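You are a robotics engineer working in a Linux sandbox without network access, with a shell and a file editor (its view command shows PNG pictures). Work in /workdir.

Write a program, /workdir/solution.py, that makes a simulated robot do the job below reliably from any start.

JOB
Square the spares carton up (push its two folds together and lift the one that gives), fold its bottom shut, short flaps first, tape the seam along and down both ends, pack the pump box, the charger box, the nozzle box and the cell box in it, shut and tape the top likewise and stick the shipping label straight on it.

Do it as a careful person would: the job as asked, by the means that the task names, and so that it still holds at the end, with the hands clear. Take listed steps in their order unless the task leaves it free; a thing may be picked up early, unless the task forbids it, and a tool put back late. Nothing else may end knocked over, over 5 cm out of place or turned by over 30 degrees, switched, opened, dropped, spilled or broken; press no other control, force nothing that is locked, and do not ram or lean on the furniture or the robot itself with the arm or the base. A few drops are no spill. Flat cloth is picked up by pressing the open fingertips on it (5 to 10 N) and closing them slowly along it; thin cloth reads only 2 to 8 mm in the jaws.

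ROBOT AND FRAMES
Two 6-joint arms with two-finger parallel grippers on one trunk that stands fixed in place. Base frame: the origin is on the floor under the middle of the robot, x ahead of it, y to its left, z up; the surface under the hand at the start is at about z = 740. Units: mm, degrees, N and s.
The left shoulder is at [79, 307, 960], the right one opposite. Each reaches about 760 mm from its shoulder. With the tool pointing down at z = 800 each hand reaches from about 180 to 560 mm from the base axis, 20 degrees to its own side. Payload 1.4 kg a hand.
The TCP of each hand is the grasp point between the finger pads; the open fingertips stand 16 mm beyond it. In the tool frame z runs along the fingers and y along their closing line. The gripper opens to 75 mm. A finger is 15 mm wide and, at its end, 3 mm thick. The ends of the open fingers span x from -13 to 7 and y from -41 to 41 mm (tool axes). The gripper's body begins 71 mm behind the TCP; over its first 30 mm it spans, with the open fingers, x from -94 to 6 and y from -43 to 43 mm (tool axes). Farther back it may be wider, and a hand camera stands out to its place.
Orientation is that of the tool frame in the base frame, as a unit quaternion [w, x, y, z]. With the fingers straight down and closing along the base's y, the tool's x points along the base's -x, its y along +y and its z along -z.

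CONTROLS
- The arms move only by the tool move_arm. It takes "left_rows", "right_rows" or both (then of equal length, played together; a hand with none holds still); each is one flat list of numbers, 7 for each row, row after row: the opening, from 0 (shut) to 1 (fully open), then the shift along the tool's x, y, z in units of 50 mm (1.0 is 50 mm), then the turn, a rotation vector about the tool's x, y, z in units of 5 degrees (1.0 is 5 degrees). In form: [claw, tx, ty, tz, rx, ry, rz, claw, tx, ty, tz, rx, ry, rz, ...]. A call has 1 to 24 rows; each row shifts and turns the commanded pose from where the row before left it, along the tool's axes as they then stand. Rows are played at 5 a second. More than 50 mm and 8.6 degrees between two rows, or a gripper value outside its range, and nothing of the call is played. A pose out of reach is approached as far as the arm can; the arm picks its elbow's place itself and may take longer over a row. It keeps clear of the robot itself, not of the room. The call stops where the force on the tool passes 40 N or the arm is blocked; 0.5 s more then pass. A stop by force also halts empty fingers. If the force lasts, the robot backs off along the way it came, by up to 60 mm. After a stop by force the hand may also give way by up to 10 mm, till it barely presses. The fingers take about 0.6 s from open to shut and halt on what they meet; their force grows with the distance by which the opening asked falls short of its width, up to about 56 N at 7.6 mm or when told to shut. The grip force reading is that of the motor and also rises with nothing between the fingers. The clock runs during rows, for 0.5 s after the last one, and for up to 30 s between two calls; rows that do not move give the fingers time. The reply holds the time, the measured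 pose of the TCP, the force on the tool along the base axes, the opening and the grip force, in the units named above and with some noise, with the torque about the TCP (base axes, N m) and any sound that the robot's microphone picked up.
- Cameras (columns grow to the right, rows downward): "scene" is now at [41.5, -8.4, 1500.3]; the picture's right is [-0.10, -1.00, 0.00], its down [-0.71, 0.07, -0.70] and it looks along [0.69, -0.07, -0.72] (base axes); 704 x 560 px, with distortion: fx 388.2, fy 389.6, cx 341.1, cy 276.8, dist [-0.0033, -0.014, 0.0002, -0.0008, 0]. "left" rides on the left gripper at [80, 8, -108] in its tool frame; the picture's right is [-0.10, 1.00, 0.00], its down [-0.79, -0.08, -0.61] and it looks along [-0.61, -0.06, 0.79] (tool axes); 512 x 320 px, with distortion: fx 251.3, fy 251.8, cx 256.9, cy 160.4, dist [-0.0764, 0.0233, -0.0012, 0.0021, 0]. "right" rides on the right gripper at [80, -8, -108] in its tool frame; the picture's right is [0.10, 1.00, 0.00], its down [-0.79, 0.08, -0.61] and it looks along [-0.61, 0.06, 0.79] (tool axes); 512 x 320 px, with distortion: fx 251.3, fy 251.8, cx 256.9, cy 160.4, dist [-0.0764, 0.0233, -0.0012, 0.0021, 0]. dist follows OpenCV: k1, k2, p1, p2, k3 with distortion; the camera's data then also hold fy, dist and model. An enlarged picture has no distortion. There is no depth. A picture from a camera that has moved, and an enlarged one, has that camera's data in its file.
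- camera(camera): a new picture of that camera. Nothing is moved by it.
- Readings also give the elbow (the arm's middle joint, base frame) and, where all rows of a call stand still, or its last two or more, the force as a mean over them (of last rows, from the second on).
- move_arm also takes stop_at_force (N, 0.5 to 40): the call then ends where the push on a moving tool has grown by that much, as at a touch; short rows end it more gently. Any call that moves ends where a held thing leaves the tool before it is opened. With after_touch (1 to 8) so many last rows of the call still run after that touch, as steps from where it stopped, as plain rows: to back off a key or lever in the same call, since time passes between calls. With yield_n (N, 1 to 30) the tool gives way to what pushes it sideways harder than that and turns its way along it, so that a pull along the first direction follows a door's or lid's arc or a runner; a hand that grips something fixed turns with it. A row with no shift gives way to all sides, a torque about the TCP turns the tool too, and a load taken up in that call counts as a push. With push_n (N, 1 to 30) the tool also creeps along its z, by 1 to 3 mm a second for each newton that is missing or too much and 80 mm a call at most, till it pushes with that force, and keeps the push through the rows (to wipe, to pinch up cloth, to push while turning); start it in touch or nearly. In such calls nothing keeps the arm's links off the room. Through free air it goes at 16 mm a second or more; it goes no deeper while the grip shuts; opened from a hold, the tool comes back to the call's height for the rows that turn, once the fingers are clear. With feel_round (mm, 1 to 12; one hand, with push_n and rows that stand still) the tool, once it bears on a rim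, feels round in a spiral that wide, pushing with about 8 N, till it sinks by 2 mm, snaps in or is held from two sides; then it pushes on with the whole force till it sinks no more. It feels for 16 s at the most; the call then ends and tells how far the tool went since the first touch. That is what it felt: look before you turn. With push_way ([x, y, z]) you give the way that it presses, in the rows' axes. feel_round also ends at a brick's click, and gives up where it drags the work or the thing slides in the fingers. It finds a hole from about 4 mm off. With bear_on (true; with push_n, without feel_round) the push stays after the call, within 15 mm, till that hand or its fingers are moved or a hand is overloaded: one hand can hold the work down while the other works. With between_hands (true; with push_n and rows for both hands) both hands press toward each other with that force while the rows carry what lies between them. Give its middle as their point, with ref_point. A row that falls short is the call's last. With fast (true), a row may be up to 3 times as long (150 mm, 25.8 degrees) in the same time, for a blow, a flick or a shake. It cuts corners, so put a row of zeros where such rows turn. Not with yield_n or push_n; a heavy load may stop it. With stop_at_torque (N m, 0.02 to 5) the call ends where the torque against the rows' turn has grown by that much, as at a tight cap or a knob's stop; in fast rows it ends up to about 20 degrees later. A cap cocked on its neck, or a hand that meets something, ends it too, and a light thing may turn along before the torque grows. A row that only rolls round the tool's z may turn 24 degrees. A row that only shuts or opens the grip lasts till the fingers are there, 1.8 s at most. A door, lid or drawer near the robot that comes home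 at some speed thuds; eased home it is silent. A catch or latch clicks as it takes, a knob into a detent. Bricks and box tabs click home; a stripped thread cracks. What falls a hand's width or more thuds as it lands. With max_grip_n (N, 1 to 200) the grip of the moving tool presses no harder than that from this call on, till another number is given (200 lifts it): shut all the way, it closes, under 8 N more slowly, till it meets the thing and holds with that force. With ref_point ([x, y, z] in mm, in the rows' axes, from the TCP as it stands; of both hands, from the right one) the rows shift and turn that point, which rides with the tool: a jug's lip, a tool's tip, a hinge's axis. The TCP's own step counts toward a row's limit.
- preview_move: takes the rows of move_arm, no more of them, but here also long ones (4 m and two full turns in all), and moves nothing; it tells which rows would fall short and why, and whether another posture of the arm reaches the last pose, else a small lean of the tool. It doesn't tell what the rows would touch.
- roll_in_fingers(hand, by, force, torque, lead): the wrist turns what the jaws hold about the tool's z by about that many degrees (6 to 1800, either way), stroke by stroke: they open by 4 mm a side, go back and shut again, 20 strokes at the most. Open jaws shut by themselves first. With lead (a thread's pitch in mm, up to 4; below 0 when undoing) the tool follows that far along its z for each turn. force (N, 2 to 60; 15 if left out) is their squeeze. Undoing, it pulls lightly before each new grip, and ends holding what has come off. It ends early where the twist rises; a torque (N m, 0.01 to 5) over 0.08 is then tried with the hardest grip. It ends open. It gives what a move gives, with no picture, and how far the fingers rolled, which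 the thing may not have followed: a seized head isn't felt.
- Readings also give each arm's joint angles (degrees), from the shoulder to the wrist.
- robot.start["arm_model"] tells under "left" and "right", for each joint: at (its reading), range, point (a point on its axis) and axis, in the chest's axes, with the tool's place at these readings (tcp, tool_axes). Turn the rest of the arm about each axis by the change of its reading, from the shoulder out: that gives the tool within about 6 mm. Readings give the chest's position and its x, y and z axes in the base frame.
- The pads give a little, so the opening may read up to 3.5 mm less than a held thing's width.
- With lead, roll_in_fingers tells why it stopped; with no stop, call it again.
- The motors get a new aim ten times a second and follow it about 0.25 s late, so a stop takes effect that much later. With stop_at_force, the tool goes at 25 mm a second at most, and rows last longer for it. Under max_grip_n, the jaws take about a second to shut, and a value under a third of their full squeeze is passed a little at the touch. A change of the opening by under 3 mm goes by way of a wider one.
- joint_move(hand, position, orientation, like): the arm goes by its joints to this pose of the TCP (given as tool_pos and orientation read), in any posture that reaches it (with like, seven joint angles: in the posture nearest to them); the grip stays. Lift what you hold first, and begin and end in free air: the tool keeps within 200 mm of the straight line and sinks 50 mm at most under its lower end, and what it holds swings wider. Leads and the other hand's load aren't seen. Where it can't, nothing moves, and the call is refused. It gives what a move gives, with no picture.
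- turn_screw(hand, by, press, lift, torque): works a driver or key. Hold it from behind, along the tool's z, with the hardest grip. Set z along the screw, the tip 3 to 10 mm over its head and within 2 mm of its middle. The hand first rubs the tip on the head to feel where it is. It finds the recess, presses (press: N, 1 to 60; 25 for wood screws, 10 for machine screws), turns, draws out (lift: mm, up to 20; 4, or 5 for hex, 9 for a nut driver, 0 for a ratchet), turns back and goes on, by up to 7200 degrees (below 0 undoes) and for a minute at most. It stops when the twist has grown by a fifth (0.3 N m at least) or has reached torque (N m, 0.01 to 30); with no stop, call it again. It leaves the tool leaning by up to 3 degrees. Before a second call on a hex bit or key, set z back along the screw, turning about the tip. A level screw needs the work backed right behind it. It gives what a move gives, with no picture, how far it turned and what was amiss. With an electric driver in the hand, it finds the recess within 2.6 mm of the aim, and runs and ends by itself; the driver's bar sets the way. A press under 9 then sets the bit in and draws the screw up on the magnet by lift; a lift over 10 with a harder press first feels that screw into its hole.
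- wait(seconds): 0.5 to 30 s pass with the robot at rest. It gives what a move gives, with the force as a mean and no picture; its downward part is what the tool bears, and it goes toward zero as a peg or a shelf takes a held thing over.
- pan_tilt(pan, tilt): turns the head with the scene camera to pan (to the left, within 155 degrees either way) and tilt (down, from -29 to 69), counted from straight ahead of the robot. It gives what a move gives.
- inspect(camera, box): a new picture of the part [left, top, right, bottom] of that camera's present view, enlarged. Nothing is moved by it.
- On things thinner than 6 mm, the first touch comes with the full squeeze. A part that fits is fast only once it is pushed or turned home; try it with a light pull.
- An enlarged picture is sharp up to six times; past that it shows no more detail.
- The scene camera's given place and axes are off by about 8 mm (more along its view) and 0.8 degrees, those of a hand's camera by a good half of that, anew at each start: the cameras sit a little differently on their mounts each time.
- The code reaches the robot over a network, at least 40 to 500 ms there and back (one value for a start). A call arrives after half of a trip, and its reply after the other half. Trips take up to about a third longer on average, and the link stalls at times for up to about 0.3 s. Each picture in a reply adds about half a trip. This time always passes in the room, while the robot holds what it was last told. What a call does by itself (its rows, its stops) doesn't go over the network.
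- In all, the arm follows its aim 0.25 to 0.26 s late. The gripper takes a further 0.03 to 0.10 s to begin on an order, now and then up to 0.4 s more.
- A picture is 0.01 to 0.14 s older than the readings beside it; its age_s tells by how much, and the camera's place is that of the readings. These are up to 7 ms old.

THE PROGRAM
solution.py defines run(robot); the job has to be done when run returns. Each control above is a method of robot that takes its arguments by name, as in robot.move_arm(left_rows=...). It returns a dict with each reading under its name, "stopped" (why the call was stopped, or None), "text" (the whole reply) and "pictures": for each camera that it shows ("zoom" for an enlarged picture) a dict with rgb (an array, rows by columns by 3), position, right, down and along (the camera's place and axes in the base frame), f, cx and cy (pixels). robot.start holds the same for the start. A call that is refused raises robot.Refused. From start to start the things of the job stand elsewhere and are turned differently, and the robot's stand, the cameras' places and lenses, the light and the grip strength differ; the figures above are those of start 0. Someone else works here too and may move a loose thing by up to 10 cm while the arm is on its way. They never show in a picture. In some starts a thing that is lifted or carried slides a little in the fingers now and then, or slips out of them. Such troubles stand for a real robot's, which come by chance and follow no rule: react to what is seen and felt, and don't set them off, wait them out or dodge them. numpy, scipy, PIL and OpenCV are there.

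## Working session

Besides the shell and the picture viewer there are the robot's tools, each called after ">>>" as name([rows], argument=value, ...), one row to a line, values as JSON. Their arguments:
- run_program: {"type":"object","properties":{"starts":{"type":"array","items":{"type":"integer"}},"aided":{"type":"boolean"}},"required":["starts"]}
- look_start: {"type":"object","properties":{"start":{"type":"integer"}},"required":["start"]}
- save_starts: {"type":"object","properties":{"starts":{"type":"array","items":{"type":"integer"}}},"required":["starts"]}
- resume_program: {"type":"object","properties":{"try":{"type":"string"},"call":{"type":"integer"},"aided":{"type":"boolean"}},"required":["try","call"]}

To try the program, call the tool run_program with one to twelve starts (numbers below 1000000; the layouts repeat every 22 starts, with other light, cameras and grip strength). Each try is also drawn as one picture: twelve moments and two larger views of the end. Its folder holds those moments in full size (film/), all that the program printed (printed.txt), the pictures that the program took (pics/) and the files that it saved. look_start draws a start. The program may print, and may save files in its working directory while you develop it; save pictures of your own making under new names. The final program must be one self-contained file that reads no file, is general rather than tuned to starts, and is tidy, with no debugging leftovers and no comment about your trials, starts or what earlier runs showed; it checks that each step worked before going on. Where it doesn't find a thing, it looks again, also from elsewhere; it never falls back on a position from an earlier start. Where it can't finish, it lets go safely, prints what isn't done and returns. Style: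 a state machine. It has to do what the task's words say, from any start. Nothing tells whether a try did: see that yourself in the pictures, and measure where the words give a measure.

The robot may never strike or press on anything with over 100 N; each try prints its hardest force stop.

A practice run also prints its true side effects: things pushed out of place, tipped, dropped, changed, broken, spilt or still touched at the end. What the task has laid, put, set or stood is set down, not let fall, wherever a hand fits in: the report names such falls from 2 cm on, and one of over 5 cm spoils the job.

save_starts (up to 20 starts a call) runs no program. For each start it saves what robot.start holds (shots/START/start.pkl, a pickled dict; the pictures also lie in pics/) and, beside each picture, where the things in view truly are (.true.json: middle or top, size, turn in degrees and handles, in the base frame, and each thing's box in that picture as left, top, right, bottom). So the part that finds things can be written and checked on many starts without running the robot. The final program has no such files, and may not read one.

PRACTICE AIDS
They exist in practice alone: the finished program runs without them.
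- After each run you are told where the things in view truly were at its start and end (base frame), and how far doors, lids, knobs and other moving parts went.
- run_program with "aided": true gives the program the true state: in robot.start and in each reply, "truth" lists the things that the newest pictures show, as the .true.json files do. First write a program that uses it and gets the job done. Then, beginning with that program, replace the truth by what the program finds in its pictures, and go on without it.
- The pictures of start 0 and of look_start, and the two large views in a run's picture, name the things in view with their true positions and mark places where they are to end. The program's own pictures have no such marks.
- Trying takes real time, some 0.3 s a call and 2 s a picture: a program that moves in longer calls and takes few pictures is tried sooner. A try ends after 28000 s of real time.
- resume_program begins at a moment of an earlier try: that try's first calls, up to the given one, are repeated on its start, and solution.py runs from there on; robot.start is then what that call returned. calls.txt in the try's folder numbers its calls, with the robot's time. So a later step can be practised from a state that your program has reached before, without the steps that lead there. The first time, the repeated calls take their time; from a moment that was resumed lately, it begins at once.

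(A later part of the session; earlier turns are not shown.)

```bash
cd /workdir; sed -n 1,520p src/6_job.py
```

```text
# ---------------------------------------------------------------------------------------------- the job

PARKED = vec(-75, -25, 140, 0, 90, 0)  # both arms stand aside like this, out of the head camera's way
TABLE = Block(vec(600, 0, TABLE_Z - 40), EYE, vec(430, 1200, 40))
NO_FORCE = np.zeros(3)
ROOMY = 6.0  # a plan that costs more than this is not tried
CARRY_YAW, TAPING_YAW = 2.0, 33.0  # how the carton is turned for lifting it, and for taping it
MOST_VISITS = 25
STEPS = ("square the carton up", "fold the bottom shut", "tape the bottom", "pack the boxes", "fold the top shut",
         "tape the top", "stick the label on")
Held = namedtuple("Held", "name grip origin")

# Where each box is set down: how far across the carton, and on what height. The first two are then pushed to
# the walls, where the hand itself is too wide to set them.
LANES = {"pump": (14, 0), "charger": (-22, 0), "nozzle": (5, -2), "cell": (5, 26)}
LABEL_ASIDE = 43.0  # from the seam
PINCH = 17.0  # how much of the label lies between the fingers

# The roller's way over the carton: its place along the seam and above the top, the gun's forward tilt,
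# and the roller's push along the seam and upward.
UP_THE_END = [(-160, -50, -25, 0, 0), (-136, -50, -25, 5.5, 0), (-136, -28, -25, 5.5, 0), (-136, -6, -25, 5.5, 0)]
OFF_THE_START = [(-170, -6, -25, 0, 0)]
ON_TO_THE_TOP = [(-135, 6, -25, 3, 0), (-129, 19, -20, 1, 0), (-114, 19, -10, 0, 0), (-110, 12.5, 0, 0, -8),
                 (-80, 12.5, 0, 1, -8), (-50, 12.5, 0, 1, -8)]
ALONG_THE_TOP = [(-15, 12.5, 0, 1, -8), (20, 12.5, 5, 1, -8), (55, 12.5, 15, 1, -8), (88, 12.5, 30, 1, -7.5),
                 (113, 12.5, 44, 1, -7)]
DOWN_THE_END = [(134, 10, 49, 1, -3), (144, -4, 52, 0, -1), (144, -15, 53, 0, 0), (136, -15, 53, -5, -0.5),
                (136, -32, 53, -5, -1), (136, -50, 53, -5, -1), (136, -50, 45, -4, 0), (137, -50, 35, -3, 0),
                (140, -50, 25, -2, 0)]
OFF_THE_END = [(150, -44, 30, 0, 0), (170, 0, 30, 0, 0), (160, 60, 20, 0, 0)]


class InTheWay(Trouble):
    """The gun or a box lies where the hands, given as balls, have to go."""

    def __init__(self, name, balls):
        super().__init__(f"the {name} is in the way")
        self.name, self.balls = name, balls


class Job:
    """The state machine: each state does one step and names the next."""

    def __init__(self, robot):
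        self.body = Body(robot)
        self.left, self.right = self.body.arms
        self.eyes = Eyes(self.body)
        self.carton = self.gun_home = self.label = self.leaflet = self.table = self.spot = None
        self.lying = {}  # the gun and the boxes, as long as they lie on the table
        self.lost = set()  # those of them that have to be looked for anew
        self.packed = {}
        self.held = {}  # for each hand that holds something
        self.rest = dict.fromkeys(self.body.arms, PARKED)
        self.to_do = list(STEPS)
        self.visits = Counter()

    def run(self):
        state = self.start
        while state:
            state = self.step(state)

    def step(self, state):
        """Runs one state. After trouble the hands come clear and the state looks and tries again."""
        name = state.__name__
        self.visits[name] += 1
        if self.visits[name] > MOST_VISITS:
            return self.give_up()
        try:
            if self.lying and state != self.survey:
                self.look_round()
                self.lay_leftovers()
            try:
                return state()
            except InTheWay as trouble:
                print(f"{name}: {trouble}")
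                self.make_way(trouble.name, trouble.balls)
                return state
        except (Trouble, self.body.robot.Refused) as trouble:
            print(f"{name}: {trouble}")
            self.come_clear()
            return self.square if name in ("pop_open", "raise_walls") else state

    def done(self, step):
        self.to_do = list(STEPS[STEPS.index(step) + 1:])

    def give_up(self):
        """Lays down what the hands hold and tells what is left undone."""
        for arm, held in list(self.held.items()):
            try:
                self.lay(arm, held.origin, check=False)
            except Trouble as trouble:
                print(f"the {held.name} is still in the {arm.name} hand: {trouble}")
        self.come_clear()
        print("Not done: " + "; ".join(self.to_do))

    def come_clear(self):
        """Takes the push off, draws the hands back and parks them; what has slipped from them counts as lost."""
        for arm, held in list(self.held.items()):
            if arm.width < held.grip.width - 6:
                self.forget(arm)
                self.lying[held.name] = held.origin
                self.lost.add(held.name)
        busy = [arm for arm in self.body.arms if np.abs(arm.told - self.rest[arm]).max() > 8]
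        for arm in busy:
            self.body.reset(arm)
        for arm in busy:
            try:
                back = UP - arm.pose()[1][:, 2]
                self.body.move({arm: arm.bearing(arm.nudged(arm.read, back * 30))}, pace=10.0)
                self.park(arm)
            except Trouble as trouble:
                print(f"the {arm.name} arm did not come clear: {trouble}")

    def lay_leftovers(self):
        """Lays down what a hand was carrying from one place on the table to another when trouble came."""
        if self.left in self.held:
            name, _, origin = self.held[self.left]
            self.ferry(name, lambda places: np.linalg.norm(places.centre - origin.centre, axis=-1) / 200)
        if self.right in self.held and self.held[self.right].grip in CARRYING_GRIPS:
            self.move_gun(self.gun_rest())

    # ---- the room, and getting about in it

    def room(self, but=None):
        """Everything that stands about, apart from the carton and from the thing named."""
        beside = Block(vec(500, self.table[1, 1] + 325, TABLE_Z), EYE, vec(330, 300, 50))  # whatever lies next to the table
        blocks = [TABLE, beside] + leaflet_blocks(*self.leaflet) + [feeder_block(self.label)]
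        return blocks + [block for name, thing in self.lying.items() if name != but for block in blocks_of(thing)]

    def need_room(self, plans, limit=ROOMY, but=None):
        """Makes sure that plans are roomy enough to be tried."""
        gaps = {name: min(arm.clearance(plan.free, blocks_of(thing), opening=0).min() for arm, plan in plans.items())
                for name, thing in self.lying.items() if name != but}
        tightest = min(gaps, key=gaps.get, default=None)
        if tightest and gaps[tightest] < (4 if total_cost(plans) < limit else 12) and self.may_move(tightest):
            raise InTheWay(tightest, thinned(np.vstack([arm.balls(plan.free, 0)[0] for arm, plan in plans.items()])))
        if total_cost(plans) > limit:
            raise Trouble("no room for the hands")

    def may_move(self, name):
        return self.visits["moving the " + name] < 2 and not self.held

    def travel(self, arm, goal, but=None, pace=40.0):
        """Takes one arm to goal through free air."""
        other = self.body.other(arm)
        blocks = self.room(but) + self.carton.blocks()
        way = arm.route(goal, blocks, other.balls()[0])
        if way is None:
            raise Trouble(f"no way for the {arm.name} arm")
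        self.body.move({arm: arm.bearing(way)}, pace=pace if arm.load is NO_LOAD else 25.0)

    def approach(self, arm, goal):
        """Takes one arm close to the things, and makes sure that none has been moved meanwhile."""
        self.travel(arm, goal)
        for name in self.eyes.missing(self.lying | {"carton": self.carton}):
            raise Trouble(f"the {name} is no longer where it was")

    def look_round(self):
        for name in self.lost.union(self.eyes.missing(self.lying | {"carton": self.carton})):
            self.look_at(name)
            self.lost.discard(name)

    def look_at(self, name, loose=()):
        """Finds the carton, the gun or a box where it is now; loose names the flaps to be measured."""
        if name == "carton":
            standing = isinstance(self.carton, Carton)
            self.carton = self.eyes.carton(self.carton, loose) if standing else self.eyes.tube(self.carton)
            return self.carton
        if name == "gun":
            self.lying[name] = self.eyes.gun(self.lying.get(name))
        else:
            others = [self.carton] + [self.lying[key] for key in self.lying if key == "gun"]
            self.lying[name] = self.eyes.box(name, self.lying.get(name), others)
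        return self.lying[name]

    def park(self, *arms):
        """An empty hand goes aside; one that holds something goes back to where it lifted that."""
        for arm in arms or self.body.arms:
            if np.abs(arm.told - self.rest[arm]).max() > 8:
                self.travel(arm, self.rest[arm])

    def backed_off(self, arm, q, away, blocks, opening=None):
        """The roomiest posture a little way back from a touch."""
        back = -arm.pose(q)[1][:, 2]
        shifts = [unit(way) * far for way in (away, away + back, away + UP, away + back + UP, 3 * away + back)
                  for far in (18, 30, 45)]
        choices = np.array([move(q, shift) for move in (arm.shifted, arm.nudged) for shift in shifts])
        gained, bent = (arm.tip(choices) - arm.tip(q)) @ away, np.abs(choices - q).max(1)
        return choices[np.argmin(arm.cost(choices, choices, blocks, opening=opening) + 3 * np.exp(-gained / 6) + bent / 300)]

    def pair(self, what, left, right, left_choices=None, right_choices=None, swivel=(24, 24)):
        """Plans both hands' touches so that they keep clear of each other; whichever first is better."""
        jobs = {self.left: (left, left_choices, swivel[0]), self.right: (right, right_choices, swivel[1])}
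        best = None
        for first, second in (self.body.arms, self.body.arms[::-1]):
            touches, choices, turn_limit = jobs[first]
            plans = {first: first.plan(touches, choices, swivel=turn_limit)}
            others = [thinned(first.balls(q, touch.opening)[0]) for q, touch in zip(plans[first].free, touches)]
            touches, choices, turn_limit = jobs[second]
            plans[second] = second.plan(touches, choices, others, turn_limit)
            if best is None or total_cost(plans) < total_cost(best):
                best = plans
            if total_cost(best) < 1:
                break
        self.what = what
        return best

    def note(self, what, plans):
        pass

    def engage(self, plans, touches, away=(), but=None):
        """Brings the hands to just short of their first touch, then on to it."""
        self.note(getattr(self, "what", ""), plans); self.what = ""
        self.need_room(plans, but=but)
        for arm, plan in plans.items():
            touch = touches[arm][0]
            arm.opening = arm.width = touch.opening
            way = away[arm] if arm in away else -touch.into
            self.approach(arm, self.backed_off(arm, plan.free[0], way, touch.blocks, touch.opening))
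        self.body.move({arm: plan.free[0] for arm, plan in plans.items()}, pace=8.0)

    def play(self, plans, what, pace=8.0):
        for k in range(len(next(iter(plans.values())).free)):
            self.body.move({arm: plan.pressing[k] for arm, plan in plans.items()}, pace=pace)
            self.trace(what, k)

    def let_go(self, away):
        """Takes the push off and backs each hand off, in the direction given for it."""
        self.body.move({arm: arm.read for arm in away}, pace=10.0, settle=1)
        blocks = self.room() + self.carton.blocks()
        self.body.move({arm: self.backed_off(arm, arm.told, way, blocks) for arm, way in away.items()}, pace=10.0)

    def feel_table(self, postures):
        """Sets the fingertips on the table, lifts them a hair and tells how far off each arm's height is."""
        down = {}
        for arm, q in postures.items():
            place, axes = arm.pose(q)
            down[arm] = arm.shifted(q, UP * (TABLE_Z + 2 - (place + axes @ FINGERTIP)[2]))
        self.body.move({arm: arm.shifted(q, UP * 10) for arm, q in down.items()}, pace=10.0, settle=0)
        self.body.move({arm: q + arm.give(q, arm.pose(q)[0], -UP * 2.5) for arm, q in down.items()}, pace=3.0)
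        level = {arm: float(np.clip(arm.tip()[2] - TABLE_Z - 2, -6, 4)) for arm in down}
        self.trace("table", *level.values())
        self.body.move({arm: arm.shifted(q, UP * (level[arm] + 2)) for arm, q in down.items()}, pace=6.0)
        return {arm: offset + 2 for arm, offset in level.items()}

    # ---- the states

    def start(self):
        """Parks the hands, shut, where they hide nothing."""
        self.body.move({arm: arm.told for arm in self.body.arms}, settle=0)
        for arm in self.body.arms:
            self.body.reset(arm)
            arm.opening = 0.0
        self.body.move(dict.fromkeys(self.body.arms, PARKED), pace=40.0)
        return self.survey

    def survey(self):
        """Finds everything on the table; anew after each stage of the calibration."""
        self.leaflet, self.table = self.eyes.table()
        self.label = self.eyes.label(self.label)
        for name in ("carton", "gun", *BOX_SIZES):
            self.look_at(name)
        if not self.eyes.sightings:
            return self.calibrate_in_air
        if not any(sighting[-1] for sighting in self.eyes.sightings):
            return self.calibrate_on_table
        return self.square

    def calibrate_in_air(self):
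        """Shows each hand's fingertips to the camera in many postures."""
        chance = np.random.default_rng(self.visits["calibrate_in_air"])
        for arm in self.body.arms:
            low, high = vec(300, -220 + 200 * arm.side, 890), vec(600, 240 + 120 * arm.side, 1000)
            self.show(arm, self.postures_in_sight(arm, chance.uniform(low, high, (3000, 3)), 50), 14, False)
        if self.eyes.calibrate() < 18:
            raise Trouble("the camera and the arms do not agree")
        return self.survey

    def calibrate_on_table(self):
        """Shows the fingertips as they rest on the table, which ties the camera and the arms to its height."""
        chance, (near, far) = np.random.default_rng(self.visits["calibrate_on_table"]), self.table
        spots = np.column_stack([chance.uniform(near + 20, far - 20, (90000, 2)), np.full((90000, 2), (TABLE_Z, 0))])
        spots = spots[gaps_to_blocks(spots, self.room()[1:] + self.carton.blocks()) > 25, :3]
        for arm in self.body.arms:
            self.show(arm, self.postures_in_sight(arm, spots, 16, 55), 4, True)
        self.eyes.calibrate()
        return self.survey

    def postures_in_sight(self, arm, tips, berth, steepest=0):
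        """Roomy postures with the fingertips at some of these points, where the camera sees them from the side."""
        axes = arm.any_axes(arm.base + AHEAD)
        axes = axes[-axes[:, 2, 2] >= cos_sin(steepest)[1]]
        swing = np.degrees(np.arctan2(*(tips - arm.base).T[1::-1]))
        axes = yawed(swing) @ axes[np.random.default_rng(0).integers(len(axes), size=len(tips))]
        q, sight = arm.joints(tips - axes @ FINGERTIP, axes), unit(self.eyes.wide.place - tips)
        able = (arm.play_left(q) > 12) & (q[:, 3] > -35) & (np.abs((sight * axes[..., 2]).sum(1)) < 0.72)
        q, tips, sight = q[able][:2500], tips[able][:2500], sight[able][:2500]
        balls, need = arm.balls(q, 0.0)
        apart = np.linalg.norm(np.cross(balls[..., :3] - tips[:, None], sight[:, None]), axis=-1) - balls[..., 3]
        q = q[(apart[:, need > 0.6].min(1) > 24) & (arm.clearance(q, [TABLE]) > 14)]
        return q[arm.berth(q, self.room()[1:] + self.carton.blocks(), self.body.other(arm).balls()[0]) > berth]

    def show(self, arm, postures, count, on_table):
        """Gathers count sightings of the fingertips, in postures as unlike each other as may be."""
        picks = [0][:len(postures)]
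        while len(picks) < min(2 * count, len(postures)):
            picks.append(cdist(postures * JOINT_TRAVEL, postures[picks] * JOINT_TRAVEL).min(1).argmax())
        first, spare, seen = list(postures[picks[:count]]), list(postures[picks[count:]]), 0
        while seen < count and first + spare:
            q = first.pop(cdist([arm.read], first).argmin()) if first else spare.pop(0)
            if on_table:
                self.approach(arm, arm.shifted(q, UP * 40))
                seen += self.sink(arm, q) and self.eyes.sight(arm, True)
                self.body.move({arm: arm.shifted(q, UP * 40)})
            else:
                self.travel(arm, q)
                seen += self.eyes.sight(arm)
        self.park(arm)

    def sink(self, arm, q):
        """Lowers the fingertips from above q until they sink no further; tells whether that happened."""
        height = math.inf
        for depth in range(0, 31, 7):
            self.body.move({arm: arm.shifted(q, -UP * depth)}, pace=6.0)
            if height - arm.tip()[2] < 2:
                return True
            height = arm.tip()[2]
        return False

    def work_spot(self):
        """Where the carton is to stand: short of the leaflet, between the boxes and the gun."""
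        x = np.clip(420, self.leaflet[0] - 235, self.leaflet[0] - 195)
        for y in range(-150, -330, -10):
            ring = Carton(x, y, TAPING_YAW, True).blocks()
            corners = np.vstack([box_corners(self.lying[name]) for name in BOX_SIZES])
            if gaps_to_blocks(np.column_stack([corners, 0 * corners[:, 0]]), ring).min() > 25 \
                    and y + 100 < corners[:, 1].min():
                break
        return vec(x, y)

    def pop_open(self):
        """Pushes the two folds together and lifts the right one until the creases give."""
        tube = self.carton
        inward = {self.left: -tube.along, self.right: tube.along}
        room = self.room()[1:] + [TABLE._replace(centre=TABLE.centre - UP * 2)]

        def touches(angle, squeeze, aside):
            fold = tube.foot + tube.along * (HALF_LENGTH - 1) + tube.ahead * aside - UP
            lifted = tube.bent(angle).on_wall(-1, 168)[0] + tube.ahead * aside + UP * 1
            line = unit(fold - lifted)
            hold = -tube.along * squeeze * (line @ tube.along) - UP * np.clip(squeeze / 5 - 2, 0, 3)
            return {self.left: Touch(fold, -tube.along, hold, room, how=ANYHOW),
                    self.right: Touch(lifted, tube.along, line * squeeze, room, how=ANYHOW)}

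        def plan_at(aside):
            plans = {}
            for arm, way in inward.items():
                leans = itertools.product((22, 28, 33), range(-10, 46, 5), (1, -1))
                choices = [tool_axes(turn(tube.along, -forward) @ (way * math.tan(math.radians(lean)) - UP),
                                     tube.along * sign) for lean, forward, sign in leans]
                first = touches(0, 22, aside)[arm]
                run_up = first._replace(point=first.point - way * 24)
                plans[arm] = arm.plan([run_up, first, touches(60, 3, aside)[arm]], np.array(choices), swivel=0)
            return total_cost(plans) + abs(aside) / 100, aside, plans

        _, aside, plans = min(map(plan_at, (0, -18, 18, -36, 36)), key=lambda option: option[0])
        self.note("pop", plans)
        self.need_room(plans, 2 * ROOMY)

        def posture(angle, squeeze):
            return {arm: arm.touching(touch._replace(point=touch.point + UP * level[arm]), plans[arm].axes[0])[1]
                    for arm, touch in touches(angle, squeeze, aside).items()}

        level = dict.fromkeys(plans, 0.0)
        beside = {arm: arm.shifted(q, -inward[arm] * 24) for arm, q in posture(0.0, 0.0).items()}
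        for arm, q in beside.items():
            arm.opening = 0.0
            self.approach(arm, arm.shifted(q, UP * 40))
        level = self.feel_table(beside)
        self.body.move(posture(0.0, 0.0), pace=5.0, settle=0)
        self.body.move(posture(0.0, 8.0), pace=6.0)
        hardest = min(27.0, 18.0 + 3 * self.visits["pop_open"])
        for angle in range(0, 55, 6):
            squeeze = hardest - max(0, angle - 12) / 5
            self.body.move(posture(angle, squeeze), pace=10.0, jolts=0)
            felt = self.right.push(self.right.tip()) @ unit(self.left.tip() - self.right.tip())
            self.trace("pop", angle, squeeze, felt)
            if felt < 0.6 * squeeze:
                break
        self.body.move(posture(angle + 15, 3.0), pace=12.0)
        self.trace("pop", angle)
        self.body.wait(4)
        self.body.move(posture(20, 0.0), pace=10.0)
        self.carton = tube.bent(20)
        self.body.move({arm: arm.shifted(arm.told, UP * 25 - inward[arm] * 35) for arm in plans}, pace=10.0)
        self.park()
        return self.square

    def raise_walls(self):
        """The left finger is a stop at the walls' foot; the edge of the right one pushes the top fold toward it.

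        The walls come to lean over the left hand, so that one shoves the carton away from the boxes meanwhile.
        """
        tube, room = self.carton, self.room()
        angles = np.linspace(tube.angle - 4, 112, 9)

        def plan(shove, aside):
            tubes = [tube.bent(angle, np.interp(angle, (45, 100), (0, shove))) for angle in angles]
            touches = {self.left: [], self.right: []}
            pushes = [turn(tube.ahead, max(-23, 8 - 0.42 * angle)) @ tube.along for angle in angles]
            for bent in tubes:
                foot = bent.foot + tube.along * (HALF_LENGTH + 1) + tube.ahead * aside + UP * 2
                force = -tube.along * 2 - UP * np.interp(bent.angle, (40, 55), (2.5, 0.3))
                touches[self.left].append(Touch(foot, -tube.along, force, room + bent.blocks()))
            options = []
            for forward in (0, 15, 30, 45):
                downs = [turn(push, -forward) @ np.cross(push, tube.ahead) for push in pushes]
                edge = []
                for bent, push, down in zip(tubes, pushes, downs):
                    fold = bent.on_wall(-1, 2 * HALF_WIDTH + CARD / 2)[0] + tube.ahead * aside
                    tip = fold + down * np.clip(fold[2] - TABLE_Z - 12, 8, 28) - push * 6
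                    edge.append(Touch(tip, np.zeros(3), push * (2.5 if bent.angle < 60 else 1.8), room, how=ANYHOW))
                choices = [tool_axes(down, np.cross(down, push))[None] for push, down in zip(pushes, downs)]
                options.append((self.right.plan(edge, choices).cost + forward / 200, edge, choices))
            _, touches[self.right], choices = min(options, key=lambda option: option[0])
            return self.pair("raise", touches[self.left], touches[self.right], None, choices), touches, tubes

        plans, touches, tubes = roomiest(plan, itertools.product((30, 70, 110), (0, -34, 34)))
        self.engage(plans, touches, {self.right: UP * 0.5 - tube.along})
        self.play(plans, "raise")
        self.spring_back(plans, tubes, 60)
        self.let_go({self.left: tube.along, self.right: UP * 0.5 - tube.along})
        self.park()
        return self.square

    def spring_back(self, plans, tubes, angle):
        """Holds the bent walls for the creases to set, then lets them come back to about that angle."""
        self.body.wait(6)
        back = [self.right.shifted(q, tubes[-1].foot - tube.foot) for q, tube in zip(plans[self.right].free, tubes)
                if tube.angle > max(angle - 18, 70)][::-1]
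        self.body.move({self.left: [plans[self.left].free[-1]] * len(back), self.right: back}, pace=8.0)
        self.carton = tubes[-1].bent(angle)

    def square(self):
        """Bends the walls far past square and holds them there, so that they spring back to square."""
        tube = self.look_at("carton")
        if tube.angle < 7:
            return self.pop_open
        if tube.angle < 48:
            return self.raise_walls
        if abs(tube.angle - 90) < 4.5 or tube.shut:
            return self.stand
        angles, room = np.linspace(tube.angle, 135, 2 + int((135 - tube.angle) / 14)), self.room()

        def plan(shove):
            touches, shares = {self.left: [], self.right: []}, np.linspace(0, 1, len(angles))
            tubes = [tube.bent(angle, shove * share, tube.yaw * share / 2) for angle, share in zip(angles, shares)]
            for bent, share in zip(tubes, shares):
                (low, into_left), (high, into_right) = bent.on_wall(1, 80), bent.on_wall(-1, 158)
                force = unit(low - high) * 4.0 * min(1, 0.2 + share * 2)
                touches[self.left].append(Touch(low, into_left, -force, room + bent.blocks()))
                touches[self.right].append(Touch(high, into_right, force, room + bent.blocks()))
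            for run in touches.values():
                run.append(run[-1]._replace(force=run[-1].force * 2.5))
            return self.pair("square", touches[self.left], touches[self.right]), touches, tubes

        to_the_spot = tube.foot[1] - self.work_spot()[1]
        plans, touches, tubes = roomiest(plan, zip(np.clip(to_the_spot - 20, -90, 50) + vec(0, 35, 70)))
        self.engage(plans, touches)
        self.play(plans, "square")
        self.spring_back(plans, tubes, 90)
        self.let_go({self.left: tube.along, self.right: -tube.along})
        self.park()
        return self.square

    def plan_carry(self, start, end, rolls, ends):
        """Holds the carton by its end walls and moves it from start to end, rolling it about its length.

        start and end are (middle, yaw); ends tells how far it reaches below and above its middle at roll 0.
        The left hand's open fingertips turn it; the right hand's shut ones are the pivot.
        """
        count = 2 + int(max(abs(rolls[1] - rolls[0]) / 15, abs(end[1] - start[1]) / 12))
        poses = [(start[0], start[1], rolls[0])]
        for share in np.linspace(0, 1, count):
            roll = rolls[0] + (rolls[1] - rolls[0]) * share
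            c, s = cos_sin(roll)
            middle = start[0] + (end[0] - start[0]) * share
            middle[2] = TABLE_Z + max(ends[0] * c, -ends[1] * c) + (HALF_WIDTH + CARD / 2) * abs(s) + 20
            poses.append((middle, start[1] + (end[1] - start[1]) * share, roll))
        poses.append((end[0] - UP * 3, end[1], rolls[1]))
        spins = [across + off for across in (90, 270) for off in range(-45, 46, 15)]
        spin, tilt = np.array(list(itertools.product(spins, range(-40, 41, 8)))).T
        room, touches, choices = self.room(), {self.left: [], self.right: []}, []
        for middle, yaw, roll in poses:
            axes = yawed(yaw) @ turn(LEFT, roll)
            hull = Block(middle + axes[:, 2] * (ends[1] - ends[0]) / 2, axes,
                         vec(HALF_WIDTH, HALF_LENGTH, sum(ends) / 2) + CARD / 2)
            for arm, opening in ((self.left, 72.0), (self.right, 0.0)):
                into = -axes[:, 1] * arm.side
                touches[arm].append(Touch(middle - into * hull.half[1], into, into * 6.5 + UP * 0.6, room + [hull],
                                          opening, how=GRIPPING))
            choices.append(axes @ turn(LEFT, spin) @ turn(UP, tilt) @ tool_axes(-LEFT, UP))
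        return self.pair("carry", touches[self.left], touches[self.right], choices, swivel=(8, 24)), touches

    def carry(self, plans, touches, result):
        self.engage(plans, touches)
        for k in range(len(touches[self.left])):
            self.body.move({arm: plan.pressing[k] for arm, plan in plans.items()}, pace=10.0)
            self.trace("carry", k)
            if not getattr(self,'mock',0) and not 215 < np.linalg.norm(self.left.tip() - self.right.tip()) < 285:
                raise Trouble("the carton is not between the hands")
        self.carton = result
        self.body.move({arm: plan.free[-1] for arm, plan in plans.items()}, pace=8.0)
        self.let_go({arm: result.along * arm.side for arm in plans})
        self.park()

    def stand(self):
        """Rolls the lying carton's near end up."""
        tube = self.look_at("carton")
        if not tube.shut:
```

```bash
cd /workdir; sed -n 520,860p src/6_job.py
```

```text
        if not tube.shut:
            self.done("square the carton up")
            self.spot = self.work_spot()
        result = Carton(*self.spot, CARRY_YAW, not tube.shut)
        self.carry(*self.plan_carry((tube.middle(), tube.yaw), (result.centre, result.yaw), (-90, 0),
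                                    (HALF_HEIGHT + FLAP * result.stilts, HALF_HEIGHT + FLAP)), result)
        return self.pack if tube.shut else self.fold_short

    def lay_down(self):
        """Rolls the taped bottom away from the robot, which is half of turning the carton over."""
        carton = self.look_at("carton")
        if abs(carton.yaw - CARRY_YAW) > 8:
            self.swivel_carton(CARRY_YAW)
            return self.lay_down
        result = Tube(*self.spot, CARRY_YAW, 90, shut=True)
        self.carry(*self.plan_carry((carton.centre, carton.yaw), (result.middle(), result.yaw), (0, 90),
                                    (HALF_HEIGHT + FLAP, HALF_HEIGHT)), result)
        return self.square

    def fold_pair(self, sides, up, moment, angles):
        """Folds two facing flaps inward together, so that their pushes cancel."""
        carton, room = self.carton, self.room()
        sides = dict(zip(self.body.arms, sides))

        def plan(aside):
            touches = {arm: [] for arm in sides}
            for share in np.linspace(0, 1, 7):
                bent = carton.folded(**{side: carton.flaps[side] + (angles - carton.flaps[side]) * share
                                        for side in sides.values()})
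                for arm, side in sides.items():
                    point, into = bent.on_flap(side, up, aside)
                    force = into * moment / up * 1000 * min(1, 0.15 + share * 3)
                    touches[arm].append(Touch(point, into, force, room + bent.blocks()))
            return self.pair("fold", touches[self.left], touches[self.right]), touches

        plans, touches = roomiest(plan, zip((0, 30, -30)))
        self.engage(plans, touches)
        done = self.press_along(plans, touches)
        if done == 6:
            self.body.wait(5)
        self.body.move({arm: plan.free[done // 2:done + 1][::-1] for arm, plan in plans.items()}, pace=10.0)
        self.carton = carton.folded(**{side: max(carton.flaps[side], angles * done / 10) for side in sides.values()})
        self.let_go({arm: -touches[arm][done // 2].into for arm in plans})
        self.park()
        return done == 6

    def press_along(self, plans, touches):
        """Plays touches, pushing harder where a fingertip lags; tells the last touch that was tried."""
        extra = dict.fromkeys(plans, 0.0)
        for k in range(1, len(touches[self.left])):
            for _ in range(4):
                self.body.move({arm: plan.pressing[k] + arm.give(plan.free[k], touches[arm][k].point,
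                                                                 touches[arm][k].into * extra[arm])
                                for arm, plan in plans.items()}, pace=8.0)
                self.trace("fold", k, *extra.values())
                lags = {arm: (arm.tip(plan.free[k]) - arm.tip()) @ touches[arm][k].into for arm, plan in plans.items()}
                extra = {arm: np.clip(extra[arm] + lag / 5, -3, 6) for arm, lag in lags.items()}
                if max(lags.values()) < 6:
                    break
            if max(lags.values()) > 15:
                break
        return k

    def fold_short(self):
        carton = self.look_at("carton", SHORT_FLAPS)
        if min(carton.flaps[side] for side in SHORT_FLAPS) < 45:
            self.fold_pair(SHORT_FLAPS, 60, 0.22, 110)
            return self.fold_short
        return self.crease_short

    def crease_short(self):
        """Pinches a short flap against its wall, far past shut, so that it springs back to shut."""
        carton = self.look_at("carton", SHORT_FLAPS)
        springy = [(arm, side) for arm, side in zip(self.body.arms, SHORT_FLAPS) if carton.flaps[side] < 82]
        if not springy:
            return self.fold_long
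        arm, side = springy[0]
        middle, out, half = carton.hinge(side)
        choices = []
        for lean, forward, sign in itertools.product((15, 20, 25, 30), range(-60, 61, 10), (1, -1)):
            c, s = cos_sin(lean)
            closing = -out * c + UP * s
            choices.append(tool_axes(turn(closing, forward) @ (-out * s - UP * c), closing * sign))
        first = min(carton.flaps[side], 85)
        stages = [(first, 58, 75), ((first + 107) / 2, 58, 70), (107, 55, 62), (125, 51, 50), (137, 47, 40),
                  (152, 42, 24)]
        best = None
        for aside, sign in itertools.product((0, 25, 45), (1, -1)):
            touches = []
            for angle, up, opening in stages:
                bent = carton.folded(**{side: angle})
                blocks = self.room() + [block for block, name in zip(bent.blocks(), list(SIDES) * 2) if name != side]
                touches.append(Touch(bent.on_flap(side, up, aside)[0], -UP, -UP * 3, blocks, opening, sign, ANYHOW))
            plan = arm.plan(touches, np.array(choices[sign < 0::2]), swivel=0)
            if best is None or plan.cost + aside / 200 < best[0]:
                best = plan.cost + aside / 200, plan, touches
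        _, plan, touches = best
        self.note("crease", {arm: plan})
        self.engage({arm: plan}, {arm: touches})
        for q, touch in zip(plan.pressing, touches):
            arm.opening = touch.opening
            self.body.move({arm: q}, pace=6.0)
            self.trace("crease", touch.opening)
        self.body.wait(6)
        for k in (3, 1):
            arm.opening = touches[k].opening
            self.body.move({arm: plan.free[k]}, pace=8.0)
        self.carton = carton.folded(**{side: 90})
        self.body.move({arm: arm.shifted(arm.told, -plan.axes[0][:, 2] * 50)})
        self.park(arm)
        return self.crease_short

    def fold_long(self):
        """Turns the carton to where both hands have room for taping, and folds the long flaps."""
        carton = self.look_at("carton", LONG_FLAPS)
        if self.plan_taping(carton)[0] > 2:
            yaws = np.arange(22, 44, 2.5)
            costs = [min(self.plan_taping(carton.moved(*self.swivel_goal(), yaw))[0], 50) for yaw in yaws]
            best = yaws[1 + np.convolve(costs, (1, 2, 1), "valid").argmin()]
            if abs(best - carton.yaw) > 3:
                self.swivel_carton(best)
                return self.fold_long
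        if min(carton.flaps[side] for side in LONG_FLAPS) < 38:
            if self.fold_pair(LONG_FLAPS, 64, 0.52, 84):
                return self.fold_long
            print("a long flap catches on a short one")
            self.look_at("carton", LONG_FLAPS)
            self.swivel_carton(CARRY_YAW)
            self.carton = self.carton.folded(**dict.fromkeys(SHORT_FLAPS, 66))
            return self.crease_short
        self.done("fold the bottom shut" if carton.stilts else "fold the top shut")
        return self.fetch_gun

    def swivel_goal(self):
        """As near its spot as the carton gets by being pushed lengthwise."""
        centre, along = self.carton.centre[:2], self.carton.along[:2]
        return centre + along * np.clip((self.spot - centre) @ along, -50, 50)

    def swivel_carton(self, yaw):
        """Turns the carton on the table by pushing its end walls near opposite corners."""
        carton, room, touches = self.carton, self.room(), {self.left: [], self.right: []}
        shift, yaw = self.swivel_goal() - carton.centre[:2], yaw + math.copysign(3, yaw - carton.yaw)
        for share in np.linspace(0, 1, 4):
            moved = carton.moved(*(carton.centre[:2] + shift * share), carton.yaw + (yaw - carton.yaw) * share)
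            for arm in touches:
                into = -moved.along * arm.side
                point = moved.centre - into * (HALF_LENGTH + CARD / 2) + UP * 22
                point -= moved.across * arm.side * math.copysign(52, yaw - carton.yaw)
                touches[arm].append(Touch(point, into, into * 0.3, room + moved.blocks()))
        plans = self.pair("swivel", touches[self.left], touches[self.right])
        self.engage(plans, touches)
        self.play(plans, "swivel")
        self.carton = moved
        self.let_go({arm: moved.along * arm.side for arm in plans})
        self.park()

    # ---- taking things up and putting them down

    def grip_cost(self, arm, name, thing, grip):
        """How tight it is to take or lay a thing there (or at each of many places) with that grip."""
        q = arm.joints(*grip.tool_pose(thing.centre, thing.axes))
        both = np.array([q, arm.shifted(q, UP * 50)])
        return arm.cost(both, both, self.room(name) + self.carton.blocks(), opening=grip.width + 26).max(0)

    def take(self, arm, name, grip):
        thing = self.lying[name]
        q = arm.joints(*grip.tool_pose(thing.centre, thing.axes))
        arm.opening = arm.width = grip.width + 26
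        self.approach(arm, arm.shifted(q, UP * 50))
        self.body.trim(arm, q)
        self.close_on(arm, Held(name, grip, thing))
        del self.lying[name]
        if name == "gun":
            self.gun_home = self.gun_home or thing
        self.rest[arm] = arm.shifted(q, UP * 25)
        self.body.move({arm: arm.bearing(self.rest[arm])}, pace=8.0)

    def close_on(self, arm, held):
        opening = arm.opening
        self.body.grip(arm, 0.0, 200 if held.name == "gun" else 35)
        self.trace("grip", held.name, arm.width)
        if not -4.5 < arm.width - held.grip.width < 3:
            self.body.grip(arm, opening)
            raise Trouble(f"the {held.name} is not between the fingers")
        self.held[arm], arm.load = held, held.grip.load

    def forget(self, arm):
        self.rest[arm], arm.load = PARKED, NO_LOAD
        return self.held.pop(arm)

    def release(self, arm, play):
        self.body.grip(arm, self.forget(arm).grip.width + play)

    def lay(self, arm, place, check=True):
        """Sets what a hand holds down on the table."""
        name, grip, _ = self.held[arm]
        q = arm.joints(*grip.tool_pose(place.centre, place.axes))
        (self.approach if check else self.travel)(arm, arm.shifted(q, UP * 25))
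        self.trace("load", name)
        self.body.move({arm: [arm.bearing(q), arm.shifted(q, -UP * 3)]}, pace=5.0)
        self.release(arm, 26)
        self.lying[name] = place
        self.body.move({arm: arm.shifted(q, UP * 50)})

    # ---- packing

    def pack(self):
        """Puts the next box into the carton; the left hand brings it nearer first if need be."""
        name = next((name for name in BOX_SIZES if name not in self.packed), None)
        if name is None:
            self.done("pack the boxes")
            return self.fold_short
        self.look_at("carton")
        if self.right not in self.held:
            box, grips = self.look_at(name), self.packing_grips(name)
            grip = min(grips, key=lambda grip: self.grip_cost(self.right, name, box, grip))
            if self.grip_cost(self.right, name, box, grip) > 2:
                self.bring_nearer(name, grips)
                return self.pack
            self.take(self.right, name, grip)
        way = self.way_in(self.held[self.right].grip, self.lane(name))
        self.approach(self.right, way[0])
        self.set_in(name, way, self.go_in(way))
        return {"pump": self.centre_pump, "charger": self.make_room}.get(name, self.pack)

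    def bring_nearer(self, name, grips):
        """Lays a box where the right hand can take it, or else takes away the one that lies there."""
        if self.ferry(name, lambda places: np.min([self.grip_cost(self.right, name, places, grip) for grip in grips], 0)):
            return
        others = [other for other in self.lying if other not in (name, "gun") and self.may_move(other)]
        if not others:
            raise Trouble(f"no way to bring the {name} box nearer")
        nearest = min(others, key=lambda other: np.linalg.norm(self.lying[other].centre - self.right.base))
        raise InTheWay(nearest, vec(*self.right.base[:2], TABLE_Z, 520)[None])

    def packing_grips(self, name):
        return [box_grip(BOX_SIZES[name] / 2, 0, side, 14 if name in ("nozzle", "cell") else 20) for side in (1, -1)]

    def lane(self, name):
        across, height = LANES[name]
        x, y, _ = self.carton.centre + self.carton.across * across
        return box_block(name, x, y, self.carton.yaw + 90, TABLE_Z + 2 * CARD + height)

    def way_in(self, grip, place):
        """The roomiest way down between the flaps to a box's place, which may be reached either way round."""
        arm, carton, options = self.right, self.carton, []
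        blocks = self.room() + carton.blocks()
        outward = np.cross(place.centre - arm.base, UP)
        highest = carton.top[2] + FLAP + 45 - place.centre[2]
        heights = np.append(np.linspace(highest, 48, 6), (28, 10, 0))
        inward = -carton.across * ((place.centre - carton.centre) @ carton.across)
        centres = place.centre + heights[:, None] * UP + np.interp(heights, (48, 80), (0, 0.7))[:, None] * inward
        for end_for_end, lean in itertools.product((0, 180), (0, 12, 24)):
            axes = turn(outward, np.interp(heights, (highest / 2, highest), (0, lean))) @ place.axes
            way = arm.joints(*grip.tool_pose(centres, axes @ yawed(end_for_end)))
            cost = arm.cost(way[:-1], way[:-1], blocks, opening=grip.width).max()
            options.append((cost + lean / 100 + abs(way[-1, 5]) / 100, way))
        cost, way = min(options, key=lambda option: option[0])
        self.note("in", {arm: Plan(way, way, arm.pose(way)[1], cost)})
        if cost > ROOMY:
            raise Trouble("no way into the carton")
        return way

    def go_in(self, way):
        """Goes down to where the hand is still clear of the packed boxes; tells how it has to be aimed off there."""
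        self.body.move({self.right: self.right.bearing(way[:-4])}, pace=12.0, settle=0)
        return self.body.trim(self.right, way[-4])

    def go_down(self, way, offset):
        """Goes the rest of the way in, and makes sure that nothing held the hand up."""
        arm = self.right
        self.body.move({arm: arm.bearing(arm.shifted(way[-3:-1], offset))}, pace=6.0)
        miss = arm.pose(way[-2])[0] - arm.pose()[0]
        if miss[2] > -6:
            self.body.move({arm: arm.shifted(arm.told, miss.clip(-4, 4) * (1, 1, 0))}, pace=6.0, settle=1)
            self.body.move({arm: arm.shifted(arm.told, UP * (min(miss[2], 3) - 12))}, pace=5.0)
        if arm.pose()[0][2] > arm.pose(way[-1])[0][2] + 7:
            self.come_out(way)
            raise Trouble("something is in the way inside the carton")

    def come_out(self, way):
        arm = self.right
        self.body.move({arm: arm.shifted(arm.told, UP * 28)}, pace=7.0, settle=0)
        self.body.move({arm: arm.bearing(way[-4::-1])}, pace=12.0, settle=0)

    def set_in(self, name, way, offset):
        self.go_down(way, offset)
        self.trace("set", name)
        self.release(self.right, 10 if name == "nozzle" else 16)
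        self.packed[name] = self.lane(name)
        self.come_out(way)
        self.park(self.right)

    def centre_pump(self):
        """The pump box, the longest, must lie midway, out of the sweep of both short flaps."""
        arm, carton = self.right, self.look_at("carton")
        grip = self.packing_grips("pump")[0]
        pump, goal = self.eyes.packed_box("pump", self.packed["pump"], carton), self.lane("pump")
        if pump is None:
            raise Trouble("the pump box is not to be seen in the carton")
        self.packed["pump"] = pump
        across, along, _ = (pump.centre - goal.centre) @ carton.axes
        twist = wrap(heading(pump.axes[:, 0]) - heading(goal.axes[:, 0]), 180)
        self.trace("pump", across, along, twist)
        patience = 0.5 * self.visits["centre_pump"]
        if abs(along) < 2 + patience and abs(twist) < 4 + patience and abs(across) < 7 + patience:
            return self.make_room
        way = self.way_in(grip, pump._replace(centre=pump.centre - carton.along * along / 2))
        arm.opening = arm.width = grip.width + 24
        self.travel(arm, way[0])
        offset = self.go_in(way)
        self.go_down(way, offset)
        self.close_on(arm, Held("pump", grip, pump))
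        place, axes = arm.pose()
        shift = (goal.centre - pump.centre) * (1, 1, 0)
        way[-4:] = arm.joints(place + shift + vec(48, 28, 10, 0)[:, None] * UP, yawed(-twist) @ axes)
        self.body.move({arm: arm.bearing(arm.shifted(arm.read, offset + UP * 20))}, pace=6.0, settle=0)
        self.set_in("pump", way, self.body.trim(arm, way[-3]))
        return self.centre_pump

    def make_room(self):
        """The fingers go down beside the box packed last and open, which pushes it to the nearer wall."""
        arm, carton = self.right, self.look_at("carton")
        name = list(self.packed)[-1]
        lane, width = LANES[name][0], BOX_SIZES[name][1]
        outward = carton.across * np.sign(lane)
        beside = self.lane(name)._replace(centre=self.lane(name).centre - outward * (width / 2 + 13))
        way = self.way_in(self.packing_grips(name)[0], beside)
        arm.opening = arm.width = 0.0
        self.travel(arm, way[0])
        self.go_down(way, self.go_in(way))
        start, stroke = arm.told, HALF_WIDTH - 45 - width - (beside.centre - carton.centre) @ outward
        for share in np.linspace(0, 1, 9)[1:]:
            arm.opening = 66 * share
            self.body.move({arm: arm.shifted(start, outward * stroke * share)}, settle=1)
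        arm.opening = 40.0
        self.body.move({arm: arm.told})
        self.trace("set", name)
        self.come_out(way)
        self.park(arm)
        return self.pack
```

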